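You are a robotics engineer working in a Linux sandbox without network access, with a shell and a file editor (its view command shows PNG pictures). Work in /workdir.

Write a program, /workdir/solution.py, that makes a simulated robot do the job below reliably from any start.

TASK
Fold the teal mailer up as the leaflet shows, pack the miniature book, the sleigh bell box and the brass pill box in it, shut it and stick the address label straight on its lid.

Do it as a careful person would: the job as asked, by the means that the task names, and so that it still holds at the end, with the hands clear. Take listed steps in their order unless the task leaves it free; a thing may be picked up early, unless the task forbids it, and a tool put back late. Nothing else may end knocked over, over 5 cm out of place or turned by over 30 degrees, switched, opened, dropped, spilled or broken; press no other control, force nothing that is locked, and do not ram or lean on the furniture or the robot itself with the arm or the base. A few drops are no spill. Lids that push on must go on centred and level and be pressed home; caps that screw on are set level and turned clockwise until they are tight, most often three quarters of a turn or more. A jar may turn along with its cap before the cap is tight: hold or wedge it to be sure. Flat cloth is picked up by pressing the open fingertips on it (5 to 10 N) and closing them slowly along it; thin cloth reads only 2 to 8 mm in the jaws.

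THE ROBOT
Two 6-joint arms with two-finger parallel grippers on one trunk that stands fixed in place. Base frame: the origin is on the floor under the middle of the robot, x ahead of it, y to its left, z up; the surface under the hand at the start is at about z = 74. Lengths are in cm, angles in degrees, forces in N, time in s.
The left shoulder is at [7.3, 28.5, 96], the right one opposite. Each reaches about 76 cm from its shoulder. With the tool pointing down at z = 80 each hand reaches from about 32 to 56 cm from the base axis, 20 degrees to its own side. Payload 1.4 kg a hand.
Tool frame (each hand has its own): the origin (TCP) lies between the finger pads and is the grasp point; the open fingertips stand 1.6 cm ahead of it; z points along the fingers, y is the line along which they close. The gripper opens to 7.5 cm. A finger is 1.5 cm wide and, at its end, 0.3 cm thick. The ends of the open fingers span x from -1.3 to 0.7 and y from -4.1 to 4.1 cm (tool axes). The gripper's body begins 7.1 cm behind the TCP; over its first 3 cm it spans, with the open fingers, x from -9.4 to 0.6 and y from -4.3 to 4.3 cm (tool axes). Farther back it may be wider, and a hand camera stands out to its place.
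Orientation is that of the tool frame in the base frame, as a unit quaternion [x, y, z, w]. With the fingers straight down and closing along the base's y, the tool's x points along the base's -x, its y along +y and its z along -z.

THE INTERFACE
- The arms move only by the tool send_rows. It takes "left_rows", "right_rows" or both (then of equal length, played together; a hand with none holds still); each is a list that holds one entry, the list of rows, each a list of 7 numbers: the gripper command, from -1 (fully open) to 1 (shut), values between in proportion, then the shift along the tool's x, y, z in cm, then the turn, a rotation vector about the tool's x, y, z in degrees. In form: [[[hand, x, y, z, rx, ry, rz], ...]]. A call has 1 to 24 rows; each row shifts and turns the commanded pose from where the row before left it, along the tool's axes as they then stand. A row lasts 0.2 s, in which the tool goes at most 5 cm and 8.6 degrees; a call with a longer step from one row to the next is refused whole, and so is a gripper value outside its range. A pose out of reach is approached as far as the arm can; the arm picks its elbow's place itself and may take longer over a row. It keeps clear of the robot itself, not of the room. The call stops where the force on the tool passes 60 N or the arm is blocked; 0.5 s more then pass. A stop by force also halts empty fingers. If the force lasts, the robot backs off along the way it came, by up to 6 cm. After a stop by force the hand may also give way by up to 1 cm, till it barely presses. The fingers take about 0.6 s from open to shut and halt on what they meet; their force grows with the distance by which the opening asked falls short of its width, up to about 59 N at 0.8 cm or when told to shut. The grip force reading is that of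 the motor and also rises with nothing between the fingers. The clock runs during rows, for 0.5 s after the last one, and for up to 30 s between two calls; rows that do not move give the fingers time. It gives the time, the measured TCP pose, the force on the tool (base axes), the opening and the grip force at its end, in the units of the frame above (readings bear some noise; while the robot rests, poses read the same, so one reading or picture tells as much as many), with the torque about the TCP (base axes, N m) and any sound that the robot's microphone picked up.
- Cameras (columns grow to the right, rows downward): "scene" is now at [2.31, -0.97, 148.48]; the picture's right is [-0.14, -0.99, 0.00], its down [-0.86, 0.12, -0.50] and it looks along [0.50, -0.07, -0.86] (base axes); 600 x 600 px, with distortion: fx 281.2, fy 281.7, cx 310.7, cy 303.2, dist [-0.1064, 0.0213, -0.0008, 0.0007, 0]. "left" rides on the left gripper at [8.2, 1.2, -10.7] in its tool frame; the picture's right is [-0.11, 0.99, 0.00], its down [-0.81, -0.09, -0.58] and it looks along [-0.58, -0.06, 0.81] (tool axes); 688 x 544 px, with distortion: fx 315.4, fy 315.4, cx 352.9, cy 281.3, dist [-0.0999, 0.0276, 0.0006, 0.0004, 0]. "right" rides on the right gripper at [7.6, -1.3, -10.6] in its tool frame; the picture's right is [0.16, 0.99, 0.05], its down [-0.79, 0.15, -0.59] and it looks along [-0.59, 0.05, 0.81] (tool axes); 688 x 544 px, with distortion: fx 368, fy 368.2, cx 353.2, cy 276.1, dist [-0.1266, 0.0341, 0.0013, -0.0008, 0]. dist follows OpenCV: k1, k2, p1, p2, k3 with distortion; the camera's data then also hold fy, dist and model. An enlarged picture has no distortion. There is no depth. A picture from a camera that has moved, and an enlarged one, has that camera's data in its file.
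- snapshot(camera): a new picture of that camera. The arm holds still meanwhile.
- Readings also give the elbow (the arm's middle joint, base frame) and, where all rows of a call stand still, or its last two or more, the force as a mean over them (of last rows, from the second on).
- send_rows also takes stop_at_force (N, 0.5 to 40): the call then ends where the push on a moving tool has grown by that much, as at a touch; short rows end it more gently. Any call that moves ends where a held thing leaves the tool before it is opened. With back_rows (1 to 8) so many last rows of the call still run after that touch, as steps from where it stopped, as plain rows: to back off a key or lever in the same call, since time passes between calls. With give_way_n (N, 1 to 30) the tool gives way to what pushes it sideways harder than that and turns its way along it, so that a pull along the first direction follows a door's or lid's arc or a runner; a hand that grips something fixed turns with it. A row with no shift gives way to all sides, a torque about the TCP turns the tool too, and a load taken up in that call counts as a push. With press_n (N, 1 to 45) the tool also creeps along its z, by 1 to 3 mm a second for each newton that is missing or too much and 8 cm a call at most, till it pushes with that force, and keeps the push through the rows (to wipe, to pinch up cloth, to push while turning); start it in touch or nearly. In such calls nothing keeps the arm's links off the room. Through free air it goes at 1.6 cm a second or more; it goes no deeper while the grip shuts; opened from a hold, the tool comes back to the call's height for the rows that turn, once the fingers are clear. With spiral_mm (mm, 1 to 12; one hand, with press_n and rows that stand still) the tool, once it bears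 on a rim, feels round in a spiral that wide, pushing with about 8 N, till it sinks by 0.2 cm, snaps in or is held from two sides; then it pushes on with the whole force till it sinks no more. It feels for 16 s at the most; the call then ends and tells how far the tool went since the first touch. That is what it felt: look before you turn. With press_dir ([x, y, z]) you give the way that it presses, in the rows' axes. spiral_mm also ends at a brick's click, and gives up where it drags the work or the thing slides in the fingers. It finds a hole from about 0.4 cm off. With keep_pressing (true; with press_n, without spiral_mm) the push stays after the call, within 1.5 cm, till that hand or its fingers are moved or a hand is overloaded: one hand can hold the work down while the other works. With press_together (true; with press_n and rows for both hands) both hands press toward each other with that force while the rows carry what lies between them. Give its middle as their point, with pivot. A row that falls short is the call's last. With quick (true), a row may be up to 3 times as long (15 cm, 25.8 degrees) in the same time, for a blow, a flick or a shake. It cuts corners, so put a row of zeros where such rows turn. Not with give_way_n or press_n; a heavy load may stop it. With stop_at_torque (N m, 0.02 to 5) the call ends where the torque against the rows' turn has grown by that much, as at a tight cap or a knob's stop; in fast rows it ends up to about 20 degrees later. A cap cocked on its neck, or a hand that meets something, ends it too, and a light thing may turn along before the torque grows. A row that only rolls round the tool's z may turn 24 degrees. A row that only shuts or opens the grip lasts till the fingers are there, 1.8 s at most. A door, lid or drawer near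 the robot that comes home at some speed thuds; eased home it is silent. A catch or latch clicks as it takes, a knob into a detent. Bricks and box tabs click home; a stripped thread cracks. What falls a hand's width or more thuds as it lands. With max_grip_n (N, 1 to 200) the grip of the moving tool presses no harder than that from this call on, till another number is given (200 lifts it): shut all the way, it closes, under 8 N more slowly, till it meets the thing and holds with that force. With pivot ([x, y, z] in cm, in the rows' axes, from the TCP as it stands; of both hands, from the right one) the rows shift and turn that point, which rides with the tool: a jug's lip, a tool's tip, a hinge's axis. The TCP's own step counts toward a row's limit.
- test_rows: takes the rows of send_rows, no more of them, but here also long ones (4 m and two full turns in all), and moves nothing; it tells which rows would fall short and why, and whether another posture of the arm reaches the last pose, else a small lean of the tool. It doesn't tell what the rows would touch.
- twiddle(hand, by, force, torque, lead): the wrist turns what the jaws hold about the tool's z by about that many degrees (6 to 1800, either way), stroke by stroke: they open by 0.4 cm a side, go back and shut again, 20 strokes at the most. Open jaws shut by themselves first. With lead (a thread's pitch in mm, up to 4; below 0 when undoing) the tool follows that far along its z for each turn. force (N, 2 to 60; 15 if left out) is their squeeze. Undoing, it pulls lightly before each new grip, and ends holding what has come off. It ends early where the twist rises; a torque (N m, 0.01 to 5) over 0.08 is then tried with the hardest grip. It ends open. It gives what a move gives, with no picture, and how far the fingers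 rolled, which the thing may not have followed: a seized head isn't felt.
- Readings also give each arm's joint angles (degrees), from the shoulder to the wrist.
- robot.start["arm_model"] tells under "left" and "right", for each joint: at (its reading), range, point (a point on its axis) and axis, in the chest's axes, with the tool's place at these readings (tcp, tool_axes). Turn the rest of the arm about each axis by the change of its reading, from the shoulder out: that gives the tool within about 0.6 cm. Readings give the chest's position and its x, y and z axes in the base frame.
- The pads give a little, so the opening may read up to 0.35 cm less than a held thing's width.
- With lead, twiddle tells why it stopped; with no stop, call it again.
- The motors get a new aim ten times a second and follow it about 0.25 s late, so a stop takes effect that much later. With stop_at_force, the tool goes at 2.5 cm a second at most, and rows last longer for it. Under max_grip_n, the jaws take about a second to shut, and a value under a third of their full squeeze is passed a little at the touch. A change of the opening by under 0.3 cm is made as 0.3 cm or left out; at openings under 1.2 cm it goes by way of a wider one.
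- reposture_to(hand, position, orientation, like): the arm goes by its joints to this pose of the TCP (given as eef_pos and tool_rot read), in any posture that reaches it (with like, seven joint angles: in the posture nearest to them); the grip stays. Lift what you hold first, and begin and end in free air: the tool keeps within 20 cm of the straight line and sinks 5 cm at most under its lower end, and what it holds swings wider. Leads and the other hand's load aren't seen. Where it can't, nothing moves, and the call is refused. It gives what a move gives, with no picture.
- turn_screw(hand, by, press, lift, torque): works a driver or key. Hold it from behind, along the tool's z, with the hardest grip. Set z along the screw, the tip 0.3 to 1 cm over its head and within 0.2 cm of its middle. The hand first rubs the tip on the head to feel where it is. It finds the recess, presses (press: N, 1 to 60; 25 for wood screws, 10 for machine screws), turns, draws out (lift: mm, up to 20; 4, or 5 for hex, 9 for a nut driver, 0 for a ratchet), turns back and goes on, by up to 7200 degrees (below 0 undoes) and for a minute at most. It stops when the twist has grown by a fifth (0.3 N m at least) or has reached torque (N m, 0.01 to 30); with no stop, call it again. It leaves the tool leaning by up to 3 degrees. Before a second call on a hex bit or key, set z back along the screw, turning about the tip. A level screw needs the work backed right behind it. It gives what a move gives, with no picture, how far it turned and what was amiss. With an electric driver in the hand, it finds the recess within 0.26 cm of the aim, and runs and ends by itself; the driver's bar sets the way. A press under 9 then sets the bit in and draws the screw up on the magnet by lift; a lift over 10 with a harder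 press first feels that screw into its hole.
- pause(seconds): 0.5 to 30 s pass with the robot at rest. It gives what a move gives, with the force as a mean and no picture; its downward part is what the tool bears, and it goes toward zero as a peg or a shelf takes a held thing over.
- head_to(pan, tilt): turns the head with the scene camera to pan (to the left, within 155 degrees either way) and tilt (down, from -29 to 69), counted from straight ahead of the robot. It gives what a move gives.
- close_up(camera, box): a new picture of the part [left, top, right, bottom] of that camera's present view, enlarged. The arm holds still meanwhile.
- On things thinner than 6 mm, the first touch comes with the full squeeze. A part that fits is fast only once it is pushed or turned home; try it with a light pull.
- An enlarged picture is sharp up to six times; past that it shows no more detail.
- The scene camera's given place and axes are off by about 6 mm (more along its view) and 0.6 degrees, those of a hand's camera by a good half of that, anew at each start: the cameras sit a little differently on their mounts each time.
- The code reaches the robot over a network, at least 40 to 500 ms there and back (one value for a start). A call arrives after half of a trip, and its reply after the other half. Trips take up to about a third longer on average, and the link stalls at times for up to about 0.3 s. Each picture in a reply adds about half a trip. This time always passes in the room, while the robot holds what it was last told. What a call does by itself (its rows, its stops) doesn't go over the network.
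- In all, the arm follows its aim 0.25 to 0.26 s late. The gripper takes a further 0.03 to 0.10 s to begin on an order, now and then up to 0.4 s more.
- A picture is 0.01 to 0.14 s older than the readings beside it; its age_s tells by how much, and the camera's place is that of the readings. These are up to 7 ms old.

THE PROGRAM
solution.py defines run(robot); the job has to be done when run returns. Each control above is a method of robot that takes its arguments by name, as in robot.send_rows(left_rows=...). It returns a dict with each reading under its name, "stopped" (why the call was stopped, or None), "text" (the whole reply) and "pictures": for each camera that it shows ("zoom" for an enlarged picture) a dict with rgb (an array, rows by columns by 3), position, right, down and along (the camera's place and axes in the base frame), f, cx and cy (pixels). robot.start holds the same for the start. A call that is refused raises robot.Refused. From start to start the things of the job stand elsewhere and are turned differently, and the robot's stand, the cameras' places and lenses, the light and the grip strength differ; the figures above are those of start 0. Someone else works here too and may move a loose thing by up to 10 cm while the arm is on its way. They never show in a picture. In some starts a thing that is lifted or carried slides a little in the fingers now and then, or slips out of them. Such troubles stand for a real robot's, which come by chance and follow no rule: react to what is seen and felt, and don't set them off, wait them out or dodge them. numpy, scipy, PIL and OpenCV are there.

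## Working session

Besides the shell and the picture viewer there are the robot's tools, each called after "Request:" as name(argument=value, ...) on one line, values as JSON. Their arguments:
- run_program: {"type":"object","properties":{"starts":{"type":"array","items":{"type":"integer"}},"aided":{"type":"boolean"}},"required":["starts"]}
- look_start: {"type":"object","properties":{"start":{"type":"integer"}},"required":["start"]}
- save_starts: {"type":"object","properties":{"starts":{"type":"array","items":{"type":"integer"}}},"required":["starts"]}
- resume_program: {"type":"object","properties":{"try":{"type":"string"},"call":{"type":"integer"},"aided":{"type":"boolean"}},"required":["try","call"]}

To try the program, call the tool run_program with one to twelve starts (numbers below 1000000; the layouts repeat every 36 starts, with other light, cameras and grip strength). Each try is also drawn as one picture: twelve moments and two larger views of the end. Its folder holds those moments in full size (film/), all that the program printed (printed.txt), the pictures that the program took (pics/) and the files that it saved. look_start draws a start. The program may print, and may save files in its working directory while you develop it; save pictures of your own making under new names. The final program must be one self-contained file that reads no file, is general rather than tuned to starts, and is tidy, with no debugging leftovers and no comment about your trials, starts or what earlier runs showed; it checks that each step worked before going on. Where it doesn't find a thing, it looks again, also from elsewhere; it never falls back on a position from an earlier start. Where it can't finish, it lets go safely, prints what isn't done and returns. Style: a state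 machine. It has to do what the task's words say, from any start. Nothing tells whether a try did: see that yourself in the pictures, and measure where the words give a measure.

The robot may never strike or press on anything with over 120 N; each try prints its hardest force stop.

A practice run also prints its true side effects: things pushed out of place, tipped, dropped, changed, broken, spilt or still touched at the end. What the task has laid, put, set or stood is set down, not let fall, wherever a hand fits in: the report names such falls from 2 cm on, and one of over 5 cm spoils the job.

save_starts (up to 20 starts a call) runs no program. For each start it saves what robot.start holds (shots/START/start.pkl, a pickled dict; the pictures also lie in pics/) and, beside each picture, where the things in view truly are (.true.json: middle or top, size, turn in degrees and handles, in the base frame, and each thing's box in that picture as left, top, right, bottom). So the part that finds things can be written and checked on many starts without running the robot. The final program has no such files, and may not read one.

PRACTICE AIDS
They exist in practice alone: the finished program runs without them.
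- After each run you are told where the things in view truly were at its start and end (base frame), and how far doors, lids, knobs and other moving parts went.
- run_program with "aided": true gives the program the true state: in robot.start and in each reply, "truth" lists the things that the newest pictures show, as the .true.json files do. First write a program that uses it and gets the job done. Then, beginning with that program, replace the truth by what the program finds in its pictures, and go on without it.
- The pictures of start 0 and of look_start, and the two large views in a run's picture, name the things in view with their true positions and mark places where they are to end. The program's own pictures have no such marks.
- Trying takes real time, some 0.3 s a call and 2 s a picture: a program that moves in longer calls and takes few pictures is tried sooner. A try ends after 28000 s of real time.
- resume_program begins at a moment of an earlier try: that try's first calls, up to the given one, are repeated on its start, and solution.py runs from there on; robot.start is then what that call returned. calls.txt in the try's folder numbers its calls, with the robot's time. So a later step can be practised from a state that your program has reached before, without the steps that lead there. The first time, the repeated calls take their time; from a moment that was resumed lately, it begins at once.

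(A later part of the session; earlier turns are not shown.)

```bash
cd /workdir && cat src/e_vision.py
```

```text
NAMES = list(PANELS)
PATTERN_SCALE, PATTERN_CORNER = 20, np.array([-24.0, -13.0])


def pattern_map():
    """The flat blank as a raster that holds each spot's panel number."""
    raster = np.full((44 * PATTERN_SCALE, 48 * PATTERN_SCALE), -1, np.int16)
    for k, outline in [*enumerate(panel[3] for panel in PANELS.values()), *((-1, slot) for slot in SLOTS)]:
        cv2.fillPoly(raster, [np.round((outline - PATTERN_CORNER) * PATTERN_SCALE).astype(np.int32)], k)
    return raster


PATTERN = pattern_map()


def panel_at(points):
    cells = np.round((np.clip(points[..., :2], -99, 99) - PATTERN_CORNER) * PATTERN_SCALE).astype(int)
    return PATTERN[np.clip(cells[..., 1], 0, len(PATTERN) - 1), np.clip(cells[..., 0], 0, PATTERN.shape[1] - 1)]


def edge_samples():
    """Points along every panel's rim: place, outward direction, panel, and the panel beyond it or -1."""
    rows = []
    for k, outline, sense in ([(k, panel[3], 1) for k, panel in enumerate(PANELS.values())]
                              + [(0, slot, -1) for slot in SLOTS]):
        outline = np.array(outline, float)
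        sense *= np.sign(cv2.contourArea(outline.astype(np.float32), True))
        for a, b in zip(outline, np.roll(outline, -1, 0)):
            count = max(1, int(np.linalg.norm(b - a) / 0.45))
            outward = sense * unit([b[1] - a[1], a[0] - b[0]])
            rows += [[*(a + (b - a) * (i + 0.5) / count), CARD / 2, *outward, 0, k] for i in range(count)]
    rows = np.array(rows)
    return rows[:, :3], rows[:, 3:6], rows[:, 6].astype(int), panel_at(rows[:, :3] + 0.12 * rows[:, 3:6])


RIM, RIM_OUT, RIM_PANEL, RIM_BEYOND = edge_samples()


def carried_by(name):
    """Which panels turn along with this one."""
    def hangs_on(other):
        return other is not None and (other == name or hangs_on(PANELS[other][0]))
    return np.array([hangs_on(other) for other in NAMES])


def teal_of(picture):
    """How teal each pixel is: in grey levels, and as a share of its brightness."""
    if not hasattr(picture, "teal"):
        image = cv2.GaussianBlur(picture.rgb.astype(np.float32), (0, 0), 0.7)
        red, green, blue = image.transpose(2, 0, 1)
        level = (green + blue) / 2 - red
        share = (level - np.maximum(np.abs(green - blue) - 0.6 * level, 0)) / ((green + blue) / 2 + 8)
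        picture.teal = np.dstack([level, share, red])
    return picture.teal


class Mailer:
    """Where the mailer lies and how far each crease is folded."""

    def __init__(self, T):
        self.T, self.angles = T, {name: 0.0 for name in NAMES[1:]}

    def places(self, **changes):
        return np.array([self.T @ place for place in folded({**self.angles, **changes}).values()])

    def place(self, name, angles=None):
        return self.T @ folded({**self.angles, **(angles or {})})[name]


def first_hit(places, eye, points):
    """The share of the way from the eye to each point at which a panel is met first."""
    nearest = np.full(len(points), np.inf)
    for k, place in enumerate(places):
        back = inv(place)
        start, ends = apply(back, eye), apply(back, points)
        for face in (0.0, CARD):
            share = (face - start[2]) / (ends[:, 2] - start[2] + 1e-9)
            hit = (panel_at(start + share[:, None] * (ends - start)) == k) & (share > 0)
            nearest = np.where(hit, np.minimum(nearest, share), nearest)
    return nearest


def visible_rim(picture, places):
    """The rim points at which teal should end in a picture: places, panels, pixels and outward normals."""
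    eye, R = picture.T[:3, 3], places[RIM_PANEL, :3, :3]
    points = np.einsum("nij,nj->ni", R, RIM) + places[RIM_PANEL, :3, 3]
    outward, normal = np.einsum("nij,nj->ni", R, RIM_OUT), R[:, :, 2]
    distance = np.linalg.norm(eye - points, axis=1)
    view = (eye - points) / distance[:, None]
    facing = (view * normal).sum(1)
    across = np.cross(np.cross(normal, outward), view)
    across *= (np.sign((across * outward).sum(1)) / (np.linalg.norm(across, axis=1) + 1e-9))[:, None]
    cut = RIM_BEYOND < 0
    points = points + CARD / 2 * np.where(cut[:, None], np.sign(facing)[:, None] * normal, across)
    pixels = picture.project(points)
    normals = picture.project(points + 0.02 * across) - pixels
    along = picture.project(points + 0.02 * np.cross(normal, outward)) - pixels
    along /= np.linalg.norm(along, axis=1, keepdims=True) + 1e-9
    normals -= along * (normals * along).sum(1, keepdims=True)
    normals /= np.linalg.norm(normals, axis=1, keepdims=True) + 1e-9
    open_beyond = np.isinf(first_hit(places, eye, points + 0.2 * across))
    cut_shows = cut & ((view * outward).sum(1) * CARD * picture.focal[0] / distance > 2.0)
    keep = ((first_hit(places, eye, points) > 1 - 0.6 / distance) & (open_beyond | cut_shows)
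            & (np.abs(facing) > 0.12) & picture.shows(pixels, 4) & (-view @ picture.T[:3, 2] > 0.3))
    return points[keep], RIM_PANEL[keep], pixels[keep], normals[keep]


def find_edges(picture, pixels, normals, reach):
    """How far along each normal the teal ends, within a reach in pixels, and whether it does."""
    steps = np.arange(-int(reach.max()) - 4, int(reach.max()) + 4.1, 0.5)
    spots = pixels[:, None] + steps[None, :, None] * normals[:, None]
    level, share, _ = sample(teal_of(picture), spots).transpose(2, 0, 1)
    inside = picture.shows(spots, 1)
    steps, drop = steps[5:-5], level[:, 3:-7] - level[:, 7:-3]
    fits = ((share[:, :-10] > 0.2) & (level[:, 8:-2] < 0.62 * level[:, :-10]) & inside[:, :-10] & inside[:, 10:]
            & (np.abs(steps) <= reach[:, None]) & (drop >= np.roll(drop, 1, 1)) & (drop >= np.roll(drop, -1, 1)))
    merit = fits * drop / (np.abs(level[:, :-10]) + 10) * np.exp(-0.5 * (steps / reach[:, None]) ** 2)
    rows, best = np.arange(len(pixels)), np.clip(merit.argmax(1), 1, len(steps) - 2)
    before, peak, after = (drop[rows, best + k] for k in (-1, 0, 1))
    nudge = 0.25 * (before - after) / np.minimum(before - 2 * peak + after, -1e-3)
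    return steps[best] + np.clip(nudge, -0.5, 0.5), merit[rows, best] > 0.12


def fit_mailer(mailer, pictures, slide, creases, cameras, reaches):
    """Fits the model's rim to the pictures, changing the mailer and the pictures' camera poses.

    slide, creases and cameras give how far the mailer's place (cm), its angles (degrees, by name) and each
    camera (cm, degrees) may be off; reaches are the search widths of the rounds, in cm. Returns for each
    panel how many rim points were expected and how many matched, and the covariance of the unknowns.
    """
    spread = np.r_[slide, slide, 5 * slide, list(creases.values()), np.repeat(np.ravel(cameras), 3)] + 1e-4
    total, first_camera = np.zeros(len(spread)), 3 + len(creases)
    for reach in reaches:
        places, blocks, misses, scales, panels = mailer.places(), [], [], [], []
        expected = np.zeros(len(NAMES))
        for k, picture in enumerate(pictures):
            points, panel, pixels, normals = visible_rim(picture, places)
            expected += np.bincount(panel, minlength=len(NAMES))
            if not len(points):
                continue
            width = np.clip(reach * picture.focal[0] / np.linalg.norm(points - picture.T[:3, 3], axis=1), 2.5, 70)
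            miss, found = find_edges(picture, pixels, normals, width)
            slope = np.stack([((picture.project(points + 0.01 * e) - pixels) * normals).sum(1) * 100
                              for e in np.eye(3)], 1)

            def turning(centre):
                return np.radians(np.cross(points - centre, slope))

            J = np.zeros((len(points), len(spread)))
            J[:, :2], J[:, 2] = slope[:, :2], turning(mailer.T[:3, 3])[:, 2]
            for j, name in enumerate(creases):
                _, crease, outward, _ = PANELS[name]
                place = places[NAMES.index(name)]
                axis = place[:3, :3] @ [outward[1], -outward[0], 0]
                J[:, 3 + j] = turning(apply(place, [*crease, CARD / 2])) @ axis * carried_by(name)[panel]
            J[:, first_camera + 6 * k:][:, :6] = -np.c_[slope, turning(picture.T[:3, 3])]
            blocks.append(J[found])
            misses.append(miss[found])
            scales.append(width[found] / 4)
            panels.append(panel[found])
        if not blocks:
            return expected, 0 * expected, np.diag(spread ** 2)
        J, miss, scale, panel = (np.concatenate(part) for part in (blocks, misses, scales, panels))
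        step = np.zeros(len(spread))
        for widen in (3.0, 2.0, 1.4, 1.0, 1.0, 1.0):
            weight = 0.3 / ((widen * scale) ** 2 + (miss - J @ step) ** 2)
            H = J.T @ (weight[:, None] * J) + np.diag(spread ** -2.0)
            step = np.linalg.solve(H, J.T @ (weight * miss) - total / spread ** 2)
        total += step
        mailer.T = twist([*step[:2], 0, 0, 0, step[2]], mailer.T[:3, 3]) @ mailer.T
        for name, change in zip(creases, step[3:]):
            mailer.angles[name] += change
        for picture, change in zip(pictures, step[first_camera:].reshape(-1, 6)):
            picture.T = twist(change, picture.T[:3, 3]) @ picture.T
    matched = np.bincount(panel[np.abs(miss - J @ step) < 1.6 * scale], minlength=len(NAMES))
    return expected, matched, np.linalg.inv(H)


def table_grid(z, step=0.5):
    xs, ys = np.meshgrid(np.arange(0, 100, step), np.arange(-75, 75, step), indexing="ij")
    return np.dstack([xs, ys, np.full_like(xs, z)])


def search_blank(picture, table):
    """The flat blank's rough pose, and the share of it that shows as teal."""
    grid = table_grid(table)
    pixels = picture.project(grid)
    teal = ((sample(teal_of(picture), pixels)[..., 1] > 0.22) & picture.shows(pixels)).astype(np.float32)
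    spots = np.dstack(np.meshgrid(*[np.arange(-31, 31.1, 0.5)] * 2, indexing="ij"))
    best = (0.0, np.eye(4))
    for yaw in range(0, 360, 4):
        shape = (panel_at(spots @ turn(Z, yaw)[:2, :2]) >= 0).astype(np.float32)
        _, cover, _, (column, row) = cv2.minMaxLoc(
            cv2.filter2D(teal, -1, shape / shape.sum(), borderType=cv2.BORDER_CONSTANT))
        if cover > best[0]:
            best = (cover, pose(turn(Z, yaw), grid[row, column]))
    return best[::-1]


TIP_CORNER = np.array([0.62, 3.88, 1.6])


def sight_fingertips(arm, pictures):
    """The camera's place on the hand, from the open fingertips' dark outlines against the table."""
    lens, rays = pictures[0], []
    grey = np.percentile([picture.rgb[..., 1] for picture in pictures], 70, axis=0).astype(np.float32)
    for side in (-1, 1):
        corner = TIP_CORNER * [1, side, 1]
        tip, root = lens.pixels(apply(inv(arm.mount()), [corner, corner + [0.1, 0.1 * side, -1.6]]))
        along, steps = unit(root - tip), np.arange(-36, 36, 0.25)
        spots = tip + steps[:, None, None] * along + steps[None, :, None] * [along[1], -along[0]]
        patch = sample(grey, spots)
        dark = patch < (np.median(patch[:40]) + np.percentile(patch[-20:], 10)) / 2
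        _, parts = cv2.connectedComponents(dark.astype(np.uint8))
        finger = parts == np.bincount(parts[-1][dark[-1]], minlength=1).argmax()
        row = finger.any(1).argmax()
        if not 0 < row < len(steps) - 30:
            raise Trouble(f"the {arm.name} fingertips do not show in their camera")
        ray = lens.rays(spots[row, int(np.flatnonzero(finger[row + 6]).mean())])[0]
        rays.append(unit(arm.mount()[:3, :3] @ lens.T[:3, :3].T @ ray))
    depths = np.linalg.lstsq(np.c_[-rays[0], rays[1]], 2 * TIP_CORNER * Y, rcond=None)[0]
    return TIP_CORNER * [1, 0, 1] - depths @ rays / 2
```

```bash
cd /workdir && cat src/f_job.py src/g_fold.py src/y_try.py src/z_dev.py
```

```text
def hand(lean=(0, 0), heading=0.0):
    """Fingers down with the gripper's bulge toward the heading, the top leaning by degrees toward (x, y)."""
    return turn([-lean[1], lean[0], 0], 1.0) @ turn(Z, heading) @ DOWN


def tip_at(point, R, spot=TIP):
    """The tool pose that puts a spot of the hand at a point."""
    return pose(R, point - R @ spot)


def polar(size, degrees):
    return size * np.array([math.cos(math.radians(degrees)), math.sin(math.radians(degrees))])


class Bench:
    """What the robot knows of its work, and the moves and looks that all steps share."""

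    def __init__(self, robot):
        self.rig = Rig(robot)
        self.arms = self.rig.arms
        self.mailer = None

    def swing(self, goals, speed=20.0):
        """Brings hands to their stations by turning each joint evenly."""
        ways, rows = {}, 1
        for arm, goal in goals.items():
            T, grip = goal[:2] if isinstance(goal, tuple) else (goal, arm.grip)
            start, (end, spare) = arm.joints_for(arm.aim)[0], arm.joints_for(T)
            if spare < 0.5:
                raise Trouble(f"the {arm.name} hand cannot reach its station (joints {end.round()})")
            ways[arm] = (start, end, grip)
            marks = [arm.at(q) for q in np.linspace(start, end, 6)]
            for A, B in zip(marks, marks[1:]):
                rows = max(rows, math.ceil(5 * max(np.divide(apart(A, B), (0.2 * speed, 7.6)))))
        self.rig.follow({arm: [Station(arm.at(q), grip, np.zeros(3)) for q in np.linspace(start, end, rows + 1)[1:]]
                         for arm, (start, end, grip) in ways.items()}, {})

    def rest(self, arm):
        return pose(hand((-15, 0)), (32, -36 * arm.side, 100))

    def overview(self):
        """An enlarged picture of the mailer from the head."""
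        corners = np.vstack([apply(place, np.c_[PANELS[name][3], np.zeros(len(PANELS[name][3]))])
                             for name, place in zip(NAMES, self.mailer.places())])
        pixels = self.scene.project(corners)
        middle, half = (pixels.min(0) + pixels.max(0)) / 2, np.ptp(pixels, axis=0).max() / 2 + 18
        return self.rig.picture(box=np.clip([*middle - half, *middle + half], 0, len(self.scene.rgb)))

    def find_blank(self):
        self.swing({arm: (self.rest(arm), OPEN) for arm in self.arms.values()})
        for pan, tilt in ((0, 62), (20, 55), (-20, 55)):
            self.rig.take(self.rig.robot.head_to(pan=pan, tilt=tilt))
            self.scene = self.rig.picture()
            T, cover = search_blank(self.scene, 74.0)
            if cover > 0.55:
                break
        else:
            raise Trouble("the flat mailer is not to be seen")
        self.mailer = Mailer(T)
        view = self.overview()
        given = view.T
        fit_mailer(self.mailer, [view], 3.0, {}, [(1.5, 0.7)], (2.5, 1.5, 0.8, 0.4, 0.2))
        shift = pose(p=given[:3, 3] - view.T[:3, 3])
        self.mailer.T = shift @ self.mailer.T
        self.rig.scene_mount = inv(given) @ shift @ view.T
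        self.scene.T = self.scene.T @ self.rig.scene_mount
        return "calibrate"

    def calibrate(self):
        """Looks at the blank from many poses with each hand and fits the arms' errors."""
        for arm in self.arms.values():
            s, pictures = arm.side, []
            middle = apply(self.mailer.T, (0, 5, 0))
            for (x, y, z), lean, heading in (((0, 0, 14), (-10, 5), 20), ((-6, 6, 10), (0, 0), -20),
                                             ((-9, 10, 8), (-20, 20), -50), ((6, 10, 7), (-5, -10), 0),
                                             ((12, 0, 12), (-25, 10), 30), ((3, -7, 6), (-10, 25), 60),
                                             ((-5, -6, 10), (10, 20), 95), ((-12, 0, 6), (-25, 0), 120),
                                             ((-6, 8, 6), (15, 10), 80), ((-10, 3, 7), (0, 35), 10)):
                goal = pose(hand((lean[0], -s * lean[1]), s * heading), middle + [x, -s * y, z])
                self.swing({arm: (self.within_reach(arm, goal), OPEN)})
                self.rig.wait()
                picture = self.rig.picture(arm)
                pictures.append(picture)
                reaches = (4.0, 3.0, 2.0) * (len(arm.sightings) < 2) + (1.5, 0.8, 0.4, 0.2, 0.2)
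                expected, matched, spread = fit_mailer(self.mailer, [picture], 0.0, {}, [(2.0, 5.0)], reaches)
                if matched.sum() > 90:
                    arm.sightings.append((arm.kinematics.solve(arm.reading)[0], arm.play(), picture.T, spread[3:, 3:]))
                    log(arm.name, int(expected.sum()), matched.sum(), 'miss', picture.T[:3, 3] - (arm.pose() @ arm.mount())[:3, 3])
                    arm.calibrate()
            if len(arm.sightings) < 5:
                raise Trouble(f"the {arm.name} hand's camera does not find the mailer")
            for _ in range(3):
                arm.camera_at = sight_fingertips(arm, pictures)
                arm.calibrate()
            log(arm.camera_at - arm.given_mount[:3, 3], arm.errors)
            self.swing({arm: self.rest(arm)})
        return "try1"

    @staticmethod
    def within_reach(arm, T, spot=TIP, spare=6.0):
        """The pose, leaned toward the shoulder about a spot of the hand as far as the joints need."""
        point = apply(T, spot)
        axis = unit(np.cross(point - arm.kinematics.base, Z))
        options = [about(point, axis, lean) @ T for lean in range(0, 60, 2)]
        return next((option for option in options if arm.joints_for(option)[1] >= spare), T)


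def sided(side, outward, back, heading=90.0):
    """A hand's orientation in the mailer's frame, given for the right hand and mirrored for the left."""
    return hand((side * outward, back), 90 + side * (heading - 90))


def pointing(wrist, bulge):
    """The orientation with the wrist in one direction from the fingertips and the bulge toward another."""
    z = -unit(wrist)
    x = -unit(bulge - z * (z @ bulge))
    return np.c_[x, np.cross(z, x), z]


def fingertip(R, toward, opening):
    """The inner corner of the finger that lies farther along a direction."""
    return TIP + np.sign(R[:, 1] @ toward) * opening / 2 * Y


class Crease:
    """Places and directions about one panel's crease, in the mailer's frame."""

    def __init__(self, name, angles, along):
        parent, point, outward, _ = PANELS[name]
        place = folded(angles)[parent]
        self.centre = apply(place, np.array([*point, CARD / 2]) + along * np.abs(np.cross(outward, Z)))
        self.flat, self.up = place[:3, :3] @ outward, place[:3, 2]

    def out(self, angle):
        return polar(1, angle) @ [self.flat, self.up]

    def at(self, angle, radius, lift=0.0):
        return self.centre + radius * self.out(angle) + lift * self.out(angle + 90)


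class Folding(Bench):
    def station(self, point, R, opening=None, push=(0, 0, 0), spot=TIP):
        """A station that is given in the mailer's frame."""
        return Station(self.mailer.T @ tip_at(point, R, spot), opening, self.mailer.T[:3, :3] @ push)

    def pin(self, arm, point, R, opening=0.0, force=26.0):
        """Presses the mailer onto the table with a hand's fingertips."""
        point = np.array([*point, CARD])
        self.swing({arm: self.station(point + 6 * Z - 4 * R[:, 2], R, opening)})
        self.rig.move({arm: [self.station(point + 1.5 * Z, R)]})
        self.rig.move({arm: [self.station(point, R), self.station(point - 0.025 * force * Z, R, push=-force * Z)]}, 4)

    def unpin(self, arm):
        T = arm.aim
        self.rig.move({arm: [pose(p=0.6 * Z) @ T, pose(p=2 * Z) @ T, pose(p=7 * Z - 4 * T[:3, 2]) @ T]})

    def work(self, arm, stations, speed):
        """Moves one hand while the other, which pins the mailer, leans against most of its push."""
        other = self.arms[-arm.side]
        braces = [Station(other.aim, None, np.r_[-0.6 * np.asarray(push)[:2], other.push[2]]) for _, _, push in stations]
        self.rig.move({arm: stations, other: braces}, speed)

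    def pry(self, arm, crease, length, R, force, angle):
        """Lifts a flat panel by the friction of a finger pad on its edge; tells whether the edge stayed on."""
        spot, radius = fingertip(R, crease.flat, 3.0), length - 0.03 * force
        low = crease.centre * [1, 1, 0] - 0.1 * Z

        def edge(out, up, inward=0.0, down=0.0):
            return self.station(low + out * crease.flat + up * Z, R, 3.0, -inward * crease.flat - down * Z, spot)

        def lifted(a, out, share):
            push = share * force * (min(0.4, 0.08 + 0.025 * a) * crease.out(a + 90) - crease.out(a))
            return self.station(crease.at(a, out, -0.05), R, 3.0, push, spot)

        self.swing({arm: edge(length + 1.0, 4.0)})
        self.work(arm, [edge(length + 0.7, 0.4), edge(length + 0.6, 0, 0, 1), edge(length, 0, 1, 1),
                        edge(length - 0.1, 0, 3, 2), edge(radius, 0, force, 1.5 + 0.15 * force)], 3)
        self.work(arm, [lifted(a, radius, 1) for a in (2, *np.linspace(5, angle, 5))], 0.8)
        held = -arm.pushing() @ self.mailer.T[:3, :3] @ crease.out(angle) > 0.6 * force
        log('pry', held, self.mailer.T[:3, :3].T @ arm.pushing())
        self.work(arm, [lifted(0.6 * angle, length, 0.3), lifted(0.6 * angle, length + 1.5, 0)], 3)
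        return held

    def raise_front(self):
        left, right = self.rig.left, self.rig.right
        self.pin(left, (1, 4.5), hand((-40, -3), 75))
        crease = Crease("front", {}, 2.5)
        self.pry(right, crease, 6.24, hand((15, -6), 180), 10, 32)
        self.peek('pried')
        R = hand((20, -16), 180)

        def on(a, radius, push=0.0):
            return self.station(crease.at(a, radius, -0.3 * (a > 5)), R, 0.0, push * crease.out(max(a + 90, 135)))

        self.work(right, [on(15, 8.5), on(1, 7.2), on(1, 6.3)], 4)
        self.work(right, [on(12, 5.9, 4), on(22, 5.7, 6), *(on(a, 5.4, 6.5) for a in (35, 50, 70)), *(on(a, 5.2, 5) for a in (90, 105, 120, 130, 141))], 3)
        self.peek('over', right)
        self.rig.wait(15)
        self.work(right, [on(a, 5.0) for a in range(140, 59, -20)], 6)
        self.peek('free', right)
        self.swing({right: self.rest(right)})
        self.unpin(left)
        return "lift_wing"

    def lift_wing(self):
        left, right = self.rig.left, self.rig.right
        self.pin(left, (-5, 17), hand((-25, -28), 75))
        self.pry(right, Crease(("wing", 1), {}, 18.6), 5.33, hand((8, -15), 90), 7, 45)
        self.peek('pried', right)
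        self.unpin(left)
        return "raise_back"

    def on_wing(self, back, depth=2.3, opening=0.0, push=0.0):
        """The right hand's station on the lid's wing, by which it turns the back wall like a page."""
        wing, skew = (np.interp(back, (0, 30, 60, 90, 115, 140), row) for row in ((29, 22, 14, 10, -2, -16), (-15, -12, -2, 10, 17, 22)))
        places = folded({"back": back, "lid": 3 * push, ("wing", 1): wing})
        R = places["wing", 1][:3, :3] @ pointing(turn(Z, skew) @ X, Y)
        return self.station(apply(places["wing", 1], (14.05 - depth, 18.6, CARD / 2)), R, opening, push * places["lid"][:3, 2])

    def raise_back(self):
        left, right = self.rig.left, self.rig.right
        self.pin(left, (-4, -1), hand((-25, -22), 85))
        R = turn(Y, -30) @ pointing(turn(Z, -15) @ X, Y)
        edge = Crease(("wing", 1), {}, 18.1).at(self.mailer.angles["wing", 1], 5.33, -0.55)
        def near(depth, opening): return self.station(edge + depth * R[:, 2], R, opening, spot=fingertip(R, -Z, opening))
        self.swing({right: near(-3, 3.0)})
        self.work(right, [near(-1, 3.0), near(2.2, 3.0)], 3)
        self.peek('under', right)
        self.rig.move({right: [near(2.2, 1.2), self.on_wing(0)]}, 2, max_grip_n=18)
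        self.rig.wait(1)
        self.peek('pinched', right)
        for w in ((8, 20), (30, 45), (60, 78)):
            self.work(right, [self.on_wing(b, push=2.6) for b in w], 5); self.peek(w, right)
        self.work(right, [self.on_wing(60, push=1), self.on_wing(42)], 5)
        self.unpin(left)
        self.peek('unpinned', right)
        return "crease_back"

    def crease_back(self):
        left, right = self.rig.left, self.rig.right
        self.pin(left, (-21.5, 0), hand((-28, 0), 0), OPEN, 30)
        for w in ((55, 70, 85), (100, 115), (128, 139)):
            self.work(right, [self.on_wing(b, push=2.3) for b in w], 5); self.peek(w, right, left)
        self.rig.wait(12)
        self.work(right, [self.on_wing(b) for b in (130, 115, 100, 85)], 6)
        self.work(right, [self.on_wing(85, opening=2.5)] * 4 + [self.on_wing(85, -3, 2.5)], 6)
        self.peek('free', right, left)
        self.swing({right: self.rest(right)})
        self.unpin(left)
        self.swing({left: self.rest(left)})
        self.peek('end')
        return "next"


class Job(Folding):
    def peek(self, tag, *arms):
        a = {}
        for arm in (*arms, None):
            self.rig.picture(arm) if arm else self.overview()
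            b, m = parse(Spy.truth); a.update(b)
        self.mailer.angles.update(a)
        log(tag, fmt(a), m and (*m['centre'], m['yaw'], m['tilt']), *[x for a in arms for x in ('|', apply(inv(self.mailer.T) @ a.pose(), TIP).round(1), (self.mailer.T[:3, :3].T @ a.pushing()).round(1), a.opening)])


import pickle, traceback, time, glob
np.set_printoptions(precision=2, suppress=True, linewidth=220)
LOG = None
def log(*a):
    global LOG
    if LOG is None: LOG = open('log.txt', 'w')
    print(f'[{Spy.n}]', *[round(float(x), 2) if isinstance(x, (float, np.floating)) else x for x in a], file=LOG, flush=True)
SHORT = {'front wall': 'front', 'back wall': 'back', 'lid': 'lid', 'tuck flap': 'tuck'}
for _w, _s in (('left', -1), ('right', 1)):
    SHORT.update({f'{_w} outer wall': ('outer', _s), f'{_w} wall top': ('top', _s), f'{_w} inner wall': ('inner', _s), f'{_w} front ear': ('front ear', _s), f'{_w} back ear': ('back ear', _s), f'{_w} lid wing': ('wing', _s)})
def nm(n): return n if isinstance(n, str) else {'outer': 'O', 'top': 'T', 'inner': 'I', 'front ear': 'FE', 'back ear': 'BE', 'wing': 'W'}[n[0]] + 'l r'[n[1] + 1]
def fmt(a): return ' '.join(f'{nm(n)}={a[n]:.0f}' for n in NAMES if n in a and abs(a[n]) > .9)
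def parse(truth):
    a, m = {}, None
    for t in truth or []:
        if t['name'][12:] in SHORT and t['name'].startswith('teal'): a[SHORT[t['name'][12:]]] = t['now']
        if t['name'] == 'teal mailer': m = t
    return a, m
class Spy:
    n = 0; truth = None
    def __init__(s, robot): s.r = robot; s.start = robot.start; s.Refused = robot.Refused
    def __getattr__(s, name):
        def f(**k):
            r = getattr(s.r, name)(**k); Spy.n += 1
            if r['pictures']:
                Spy.truth = r.get('truth')
            extra = [l for l in r['text'].splitlines() if not l.startswith(('left_', 'right_', 'clock', 'chest', 'head pan', 'left joints allow', 'right joints allow'))]
            if extra and not r['pictures']: log('TEXT', extra)
            return r
        return f
_pic = Rig.picture
def _picture(self, arm=None, box=None):
    p = _pic(self, arm, box); tag = f'p{Spy.n:03d}_{arm.name[0] if arm else "s"}'
    cv2.imwrite(tag + '.jpg', p.rgb[..., ::-1], [cv2.IMWRITE_JPEG_QUALITY, 97, cv2.IMWRITE_JPEG_SAMPLING_FACTOR, cv2.IMWRITE_JPEG_SAMPLING_FACTOR_444])
    m = JOB.mailer
    pickle.dump(dict(T=p.T, focal=p.focal, centre=p.centre, dist=p.dist, truth=Spy.truth, M=m and (m.T, dict(m.angles)), hands={a.side: (a.pose(), a.opening) for a in self.arms.values()}), open(tag + '.pk', 'wb'))
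    return p
Rig.picture = _picture
def plain(o):
    if type(o).__module__ == Arm.__module__ and not isinstance(o, type): return {'__c': type(o).__name__, **{k: plain(v) for k, v in vars(o).items() if k not in ('robot', 'teal', 'arm', 'arms')}}
    return o
def unplain(d):
    if isinstance(d, dict) and '__c' in d:
        o = object.__new__(globals()[d['__c']]); vars(o).update({k: unplain(v) for k, v in d.items() if k != '__c'}); return o
    return d
def restore(path, robot):
    state, d = pickle.load(open(path, 'rb')); job = unplain(d)
    job.arms = job.rig.arms = {-1: job.rig.left, 1: job.rig.right}; job.rig.robot = robot
    return state, job
def run(robot):
    global JOB
    robot = Spy(robot)
    if robot.start.get('clock', 1) > 0:
        state, job = restore(f'/workdir/runs/{RESUME[0]}/ck{RESUME[1]:03d}.pkl', robot); Spy.n = RESUME[1]; state = RESUME[2] or state
    else:
        state, job = 'find_blank', Job(robot)
    JOB = job
    try:
        while state and state != STOP:
            log('STATE', state, 'cpu', time.process_time())
            state = getattr(job, state)()
            job.rig.wait()
            pickle.dump((state, plain(job)), open(f'ck{Spy.n:03d}.pkl', 'wb'))
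        log('END', state)
    except Exception:
        log('\n'.join(l for l in traceback.format_exc().splitlines() if l.strip(' ~^'))[-700:])
```

```bash
cd /workdir && cat dry.py opt.py vt.py lg sub.py mont.py tr.py; nproc; free -g; ls runs/024_start15 runs/024_start15/film
```

```text
"""dry.py state[,state..] [x y yaw] [angles-dict] : kinematic dry run with clearances"""
import sys,pickle,numpy as np,traceback,types
from scipy.spatial.distance import cdist
S=types.ModuleType('S'); sys.modules['S']=S; exec(compile(open('/workdir/solution.py').read(),'solution.py','exec'),S.__dict__)
from S import *
st=pickle.load(open('/workdir/shots/15/start.pkl','rb'))
KIN={n:Kinematics(st,n) for n in HANDS}
def line(a,b,r,n): return [[*p,r] for p in np.linspace(a,b,n)]
def spheres(name,T,opening):
    out=[];tags=[]
    def add(tag,l): out.extend(l); tags.extend([tag]*len(l))
    for s in (-1,1):
        for d,w,t in ((.15,1.0,.25),(.8,1.6,.3),(1.6,2.2,.4),(2.3,2.8,.5),(3,3.4,.65),(4,4.5,1.0),(5,6,1.4),(6,8.5,1.8)):
            add('fing',line((.62-t/2,s*(opening+t)/2,1.6-d),(.62-w+t/2,s*(opening+t)/2,1.6-d),t/2,int(w)+1))
        add('carr',line((-.5,s*(opening/2+1),-6),(-8.3,s*(opening/2+1),-6),1.1,6))
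    for y in (-3,-1,1,3): add('body',line((-.7,y,-8.2),(-8.1,y,-8.2),1.3,5))
    add('motor',line((-4.4,0,-11),(-4.4,0,-16.6),3,4))
    cy=1.3 if name=='left' else -1.3
    add('stalk',line((-1,0,-11.5),(7,cy,-13),.9,6)); add('cam',[[8.8,cy,-11.7,1.9]])
    a=np.array(out); a[:,:3]=apply(T,a[:,:3]); out=list(a)
    q,_=KIN[name].solve(T); _,P,A=KIN[name].chain(q)
    add('j5',line(P[4],P[4]-A[4]*4.5,3,3)); add('neck',line(P[3],P[4]-A[4]*4,3,3)); add('fore',line(P[2],P[3],3.5,10)); add('upper',line(P[1]+.4*(P[2]-P[1]),P[2],3.5,6))
    return np.array(out),np.array(tags)
def clear(Ts,ops,real=True):
    sp={n:spheres(n,Ts[n],ops[n]) for n in HANDS}; (a,ta),(b,tb)=sp['left'],sp['right']
    D=cdist(a[:,:3],b[:,:3])-a[:,3:]-b[:,3]; i,j=np.unravel_index(D.argmin(),D.shape); r={'hh':(D[i,j],ta[i]+'/'+tb[j])}
    c=np.vstack([a,b]); t=np.r_[np.char.add('L',ta),np.char.add('R',tb)]
    d=np.linalg.norm(c[:,:3]-np.clip(c[:,:3],[-12,-42,87],[16,42,89.5]),axis=1)-c[:,3]; r['chest']=(d.min(),t[d.argmin()])
    nf=np.array([x[1:]!='fing' for x in t])
    r['joint']=min((KIN[n].solve(Ts[n])[1],n[0]+str(KIN[n].solve(Ts[n])[0].round().astype(int))) for n in HANDS)
    if not real: return r
    d=np.where(nf,c[:,2]-c[:,3]-74,99); r['table']=(d.min(),t[d.argmin()])
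    best=(99,'')
    m=S.JOB.mailer
    for name,P in zip(NAMES,m.places()):
        p=apply(inv(P),c[:,:3]); o=np.array(PANELS[name][3],np.float32)
        near=np.flatnonzero(nf&(abs(p[:,2]-.15)<c[:,3]+2))
        for k in near:
            d=np.hypot(max(0,-cv2.pointPolygonTest(o,(float(p[k,0]),float(p[k,1])),True)),p[k,2]-.15)-c[k,3]
            if d<best[0]: best=(d,t[k]+'/'+nm(name))
    r['card']=best
    return r
AIMS={n:[] for n in HANDS}; _row=Rig.row
def row(arm,*a):
    r=_row(arm,*a); AIMS[arm.name].append(arm.aim); return r
Rig.row=staticmethod(row)
class Fake:
    Refused=ValueError
    def __init__(s):
        s.start=st; s.T={n:pose(Rotation.from_quat(st[n+'_tool_rot']).as_matrix(),st[n+'_eef_pos']) for n in HANDS}; s.o={n:7.5 for n in HANDS}; s.t=0; s.quiet=False
    def reply(s):
        r={'text':'','stopped':None,'pictures':{},'clock':s.t}
        for n in HANDS:
            arm=getattr(S.JOB.rig,n); T=arm.aim
            r.update({n+'_eef_pos':T[:3,3],n+'_tool_rot':Rotation.from_matrix(T[:3,:3]).as_quat(),n+'_opening':max(s.o[n],.25),n+'_contact_force':[0,0,0]})
        return r
    def pause(s,seconds): s.t+=seconds; return s.reply()
    def send_rows(s,left_rows=None,right_rows=None,**k):
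        rows={n:r[0] for n,r in (('left',left_rows),('right',right_rows)) if r}; worst={}; N=len(next(iter(rows.values())))
        for i in range(N):
            for n in rows:
                r=rows[n][i]; s.T[n]=s.T[n]@pose(turn(r[4:],1),r[1:4]); s.o[n]=(1-r[0])*3.75
            if (N-1-i)%2==0:
              real={n:AIMS[n][i-N] if n in rows else getattr(S.JOB.rig,n).aim for n in HANDS}
              for k,v in [*clear(real,s.o).items(),*[(k,(v[0],'cmd '+v[1])) for k,v in clear(s.T,s.o,False).items()]]: worst[k]=min(worst.get(k,v),v)
        s.t+=N*.2+.7
        fr=[f for f in traceback.extract_stack() if f.filename=='solution.py' and f.name not in('move','follow','swing')]
        bad=' '.join(f'{k}={v[0]:.1f}({v[1]})' for k,v in worst.items() if v[0]<{'joint':8,'card':.3,'table':1}.get(k,2.5))
        if bad and not s.quiet: print('>'.join(f'{f.name}:{f.lineno}' for f in fr),bad)
        return s.reply()
def setup(x=40,y=0,yaw=-90,angles={}):
    S.log=lambda *a:None; r=Fake(); j=S.JOB=Job(r); j.mailer=Mailer(pose(turn(Z,yaw),(x,y,74))); j.dry=True
    j.mailer.angles.update({n:v for n in NAMES for k,v in angles.items() if k in (nm(n),nm(n)[:-1])})
    r.quiet=True; j.swing({a:j.rest(a) for a in j.arms.values()}); r.quiet=False
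    for f in ('peek','look'): setattr(j,f,lambda *a,**k:None)
    return j,r
if __name__=='__main__':
    a=sys.argv; j,r=setup(*map(float,a[2:5]),angles=eval('dict('+a[5]+')') if len(a)>5 else {})
    for s in a[1].split(','):
        print('--',s)
        try: eval('j.'+s+('' if '(' in s else '()'))
        except Trouble as e: print([f.lineno for f in traceback.extract_tb(e.__traceback__)][2:-1],e)
    print('time',round(r.t))
from dry import *
import itertools
def sdf_tables():
    out=[]
    for k in range(len(NAMES)):
        m=np.pad((PATTERN!=k).astype(np.uint8),400,constant_values=1)[::4,::4]
        out.append(cv2.distanceTransform(m,cv2.DIST_L2,5)/5)
    return out
SDF=sdf_tables()
def card_clear(c,places,skip=()):
    best=(99,0,0)
    for k,P in enumerate(places):
        if NAMES[k] in skip or (P[2,2]>.999 and P[2,3]<74.1): continue
        p=apply(inv(P),c[:,:3]); ij=np.round((p[:,:2]-PATTERN_CORNER)*5+100).astype(int)
        d=np.hypot(SDF[k][np.clip(ij[:,1],0,SDF[k].shape[0]-1),np.clip(ij[:,0],0,SDF[k].shape[1]-1)],p[:,2]-.15)-c[:,3]-.15
        if d.min()<best[0]: best=(d.min(),d.argmin(),nm(NAMES[k]))
    return best
def ang(**a): return {n:v for n in NAMES for k,v in a.items() if k in (nm(n),nm(n)[:-1])}
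def score(name,T,opening,M,scenes,others=(),skip=()):
    q,sp=KIN[name].solve(T)
    if sp<6: return (-9,'j')
    c,t=spheres(name,T,opening); nf=t!='fing'; r=[(sp/6,'joint')]
    r.append(((c[nf,2]-c[nf,3]-74).min(),'table'))
    r.append(((np.linalg.norm(c[:,:3]-np.clip(c[:,:3],[-12,-42,87],[16,42,89.5]),axis=1)-c[:,3]).min()-2,'chest'))
    for P in scenes:
        d,i,n=card_clear(c,P,skip); r.append((d,f'{t[i]}/{n}'))
    for o in others: r.append(((cdist(c[:,:3],o[:,:3])-c[:,3:]-o[:,3]).min()-2.5,'hh'))
    return min(r)
def search(name,p,opening,angles,others=(),boxes=((40,0,-90),),top=6,skip=(),spot=TIP,lu=range(-60,61,15),lv=range(-60,16,15),hs=range(-180,180,20)):
    res=[]; ctx=[]
    for b in boxes:
        M=pose(turn(Z,b[2]),(*b[:2],74)); on='left' if name=='right' else 'right'
        ctx.append((M,[[M@P for P in folded(a).values()] for a in angles],[spheres(on,M@T,w)[0] for T,w in others]))
    for a,b,h in itertools.product(lu,lv,hs):
        if np.hypot(a,b)>75: continue
        res.append((min(score(name,M@tip_at(p,hand((a,b),h),spot),opening,M,sc,ot,skip) for M,sc,ot in ctx),a,b,h))
    for r in sorted(res)[::-1][:top]: print(f'{r[0][0]:.1f} {r[0][1]}',r[1:],end=' | ')
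    print()
if __name__=='__main__':
    B=((40,-5,-90),(40,8,-90))
    for p in ((-5,-3,.3),(-7,-3.5,.3),(-3,-4,.3)):
        search('left',p,0,[ang(back=b) for b in (100,120,140)],boxes=B)
    for p in ((-3,2.5,.3),(0,2.5,.3)):
        search('left',p,0,[ang(back=85,front=b) for b in (90,120,140)],[(tip_at(q,hand((20,-10),180)),0) for q in ((3,-12,0),(4,-6,5),(4,-1.5,3.5))],boxes=B)
import sys,types,pickle,glob,time
S=types.ModuleType('S'); sys.modules['S']=S; exec(compile(open('/workdir/solution.py').read(),'solution.py','exec'),S.__dict__)
from S import *
S.log=print
from mont import mont
def ang(**a): return {n:v for n in NAMES for k,v in a.items() if k in (nm(n),nm(n)[:-1])}
def load(run,n):
    f=glob.glob(f'/workdir/runs/{run}*/p{n:03d}_*.pk')[0]; d=pickle.load(open(f,'rb')); p=object.__new__(Picture)
    vars(p).update(d); p.rgb=cv2.imread(f[:-2]+'jpg')[...,::-1].copy(); p.arm=None if f[-4]=='s' else f[-4]
    return p
def mailer_of(p):
    m=Mailer(p.M[0].copy()); m.angles.update(p.M[1]); return m
def draw(p,m,scale=1):
    im=cv2.resize(p.rgb[...,::-1],None,fx=scale,fy=scale).copy()
    for x in visible_rim(p,m.places())[2]: cv2.circle(im,tuple(int(round((v+.5)*scale-.5)) for v in x),1,(0,0,255),-1)
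    return im
def show(m,e=None,k=None):
    print(m.T[:3,3],round(rotvec(m.T)[2],1),fmt(m.angles),'' if e is None else ' '.join(f'{nm(n)}:{int(b)}/{int(a)}' for n,a,b in zip(NAMES,e,k) if a))
#!/bin/bash
cd /workdir; date +%T; n=$(ls runs | tail -1 | cut -c1-3); for d in runs/${n}_*; do echo $d; grep -v ' miss \[' $d/log.txt | tail -${1:-60} | cut -c1-${2:-230}; done
import glob
def sub(a,b,n=1):
    hits=[f for f in glob.glob('/workdir/src/*.py') if a in open(f).read()]
    assert len(hits)==1,(a,hits)
    s=open(hits[0]).read(); assert n==0 or s.count(a)==n,(a,s.count(a))
    open(hits[0],'w').write(s.replace(a,b))
import cv2,numpy as np,sys
def mont(ims,cols,out='pics/m.png',h=None):
    ims=[cv2.imread(i) if isinstance(i,str) else i for i in ims]
    if h: ims=[cv2.resize(i,(int(i.shape[1]*h/i.shape[0]),h),interpolation=cv2.INTER_AREA) for i in ims]
    H=max(i.shape[0] for i in ims);W=max(i.shape[1] for i in ims)
    rows=(len(ims)+cols-1)//cols
    M=np.zeros((rows*H,cols*W,3),np.uint8)
    for k,i in enumerate(ims): M[k//cols*H:k//cols*H+i.shape[0],k%cols*W:k%cols*W+i.shape[1]]=i
    cv2.imwrite(out,M)
if __name__=='__main__':
    mont(sys.argv[3:],int(sys.argv[1]),h=int(sys.argv[2]))
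import json,glob,sys
def truth(s):
    d={}
    for f in sorted(glob.glob(f'shots/{s}/pics/*.true.json')):
        for t in json.load(open(f))['things']:
            t.pop('box',None); d[t['name']]=t
    return d
if __name__=='__main__':
    names=set()
    for s in range(36):
        d=truth(s)
        if not d: continue
        names|=set(d)
        print(s,[(n[:8],d[n]['centre'],d[n]['size'],d[n]['yaw']) for n in ['teal mailer','address label','order tray'] if n in d])
    print(names)
2
               total        used        free      shared  buff/cache   available
Mem:               3           0           3           0           0           3
Swap:              0           0           0
runs/024_start15:
calls.txt
ck101.pkl
ck126.pkl
ck152.pkl
film
film.png
log.txt
p098_r.jpg
p098_r.pk
p099_s.jpg
p099_s.pk
p107_r.jpg
p107_r.pk
p108_s.jpg
p108_s.pk
p111_r.jpg
p111_r.pk
p112_s.jpg
p112_s.pk
p114_r.jpg
p114_r.pk
p115_s.jpg
p115_s.pk
p117_r.jpg
p117_r.pk
p118_s.jpg
p118_s.pk
p120_r.jpg
p120_r.pk
p121_s.jpg
p121_s.pk
p124_r.jpg
p124_r.pk
p125_s.jpg
p125_s.pk
p131_r.jpg
p131_r.pk
p132_l.jpg
p132_l.pk
p133_s.jpg
p133_s.pk
p135_r.jpg
p135_r.pk
p136_l.jpg
p136_l.pk
p137_s.jpg
p137_s.pk
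p139_r.jpg
p139_r.pk
p140_l.jpg
p140_l.pk
p141_s.jpg
p141_s.pk
p145_r.jpg
p145_r.pk
p146_l.jpg
p146_l.pk
p147_s.jpg
p147_s.pk
p151_s.jpg
p151_s.pk
pics
printed.txt
solution.py

runs/024_start15/film:
00_98s.png
01_111s.png
02_120s.png
03_134s.png
04_151s.png
05_173s.png
06_184s.png
07_205s.png
08_216s.png
09_242s.png
10_264s.png
11_286s.png
```

View /workdir/start0/pics/000_scene.png

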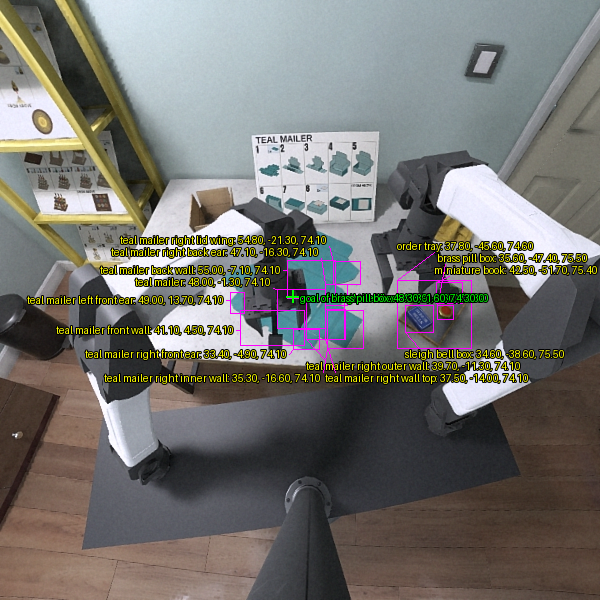

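```bash
cd /workdir && python3 mont.py 2 500 runs/024_start15/p151_s.jpg runs/024_start15/film/11_286s.png runs/024_start15/p145_r.jpg runs/024_start15/p146_l.jpg; ls pics; cat runs/024_start15/log.txt | cut -c1-200
```

```text
m.png
m2.png
[89] STATE lift_wing cpu 0.36
[96] pry True [-7.12 -0.6  -1.47]
[99] pried Wr=15 (42.4, 0.6, 74.4, -102.0, 0) | [13.1 18.6  3.2] [ 0.  -0.3  0.5] 2.99
[101] STATE raise_back cpu 0.55
[108] under front=82 FEl=-1 Wr=15 (42.4, 0.5, 74.4, -102.0, 0) | [12.2 19.3  1.6] [-2.7  1.  -1.2] 2.99
[112] pinched front=82 back=2 lid=-2 FEl=-1 Wr=28 (42.4, 0.5, 74.4, -102.0, 0) | [11.4 18.7  1.9] [-0.6  0.7 -0.9] 0.26
[115] (8, 20) front=82 back=20 lid=6 FEl=-1 Wr=26 (42.4, 0.5, 74.4, -102.0, 0) | [11.4 17.1  6.2] [ 1.3 -2.3  3.1] 0.26
[118] (30, 45) front=82 back=44 lid=6 FEl=-1 Wr=20 (42.4, 0.5, 74.4, -102.0, 0) | [11.5 13.8  9.6] [ 2.3 -4.   4. ] 0.26
[121] (60, 78) front=82 back=82 lid=2 FEl=-1 Wr=13 (42.3, 0.5, 74.4, -102.0, 0) | [12.   6.9 11.7] [ 0.1 -2.8  1.9] 0.26
[125] unpinned front=82 back=41 FEl=-1 Wr=18 (42.5, 0.7, 74.5, -103.0, 0) | [11.7 14.5  9. ] [-1.6  0.8  0.3] 0.26
[126] STATE crease_back cpu 0.95
[133] (55, 70, 85) lid=4 Ol=2 FEl=-1 BEl=-1 Wr=8 (42.4, 0.9, 75.2, -104.0, 4) | [11.3  5.4 13.1] [ 3.  -2.2 -0.8] 0.26 | [-21.9  -0.9  -0.8] [  0.9   1.3 -29.4] 7.5
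[137] (100, 115) Ol=2 Tl=1 Il=1 FEl=-1 BEl=-2 FEr=-1 Wr=-4 (41.9, 1.0, 75.4, -105.0, 4) | [11.1 -0.8 11.7] [ 2.6 -0.3 -1.9] 0.26 | [-21.9  -0.9  -0.8] [  0.9   1.1 -29.4] 7.48
[141] (128, 139) Ol=2 FEl=-1 BEl=-3 Or=-1 FEr=-1 BEr=-2 Wr=-17 (41.2, 1.3, 74.7, -107.0, 2) | [11.2 -4.6  8.5] [ 1.9  1.  -2.5] 0.26 | [-21.9  -1.   -0.8] [  0.9   0.9 -29.5] 7.48
[147] free FEl=-1 BEl=-1 BEr=-1 Wr=2 (41.2, 1.3, 74.4, -107.0, 0) | [17.1  5.6 12.9] [-1.6  1.   0.5] 2.45 | [-21.9  -1.   -0.8] [  0.9   0.1 -29.4] 7.48
[151] end FEl=-1 BEr=-1 Wr=2 (41.2, 1.3, 74.4, -108.0, 0)
[152] END next
```

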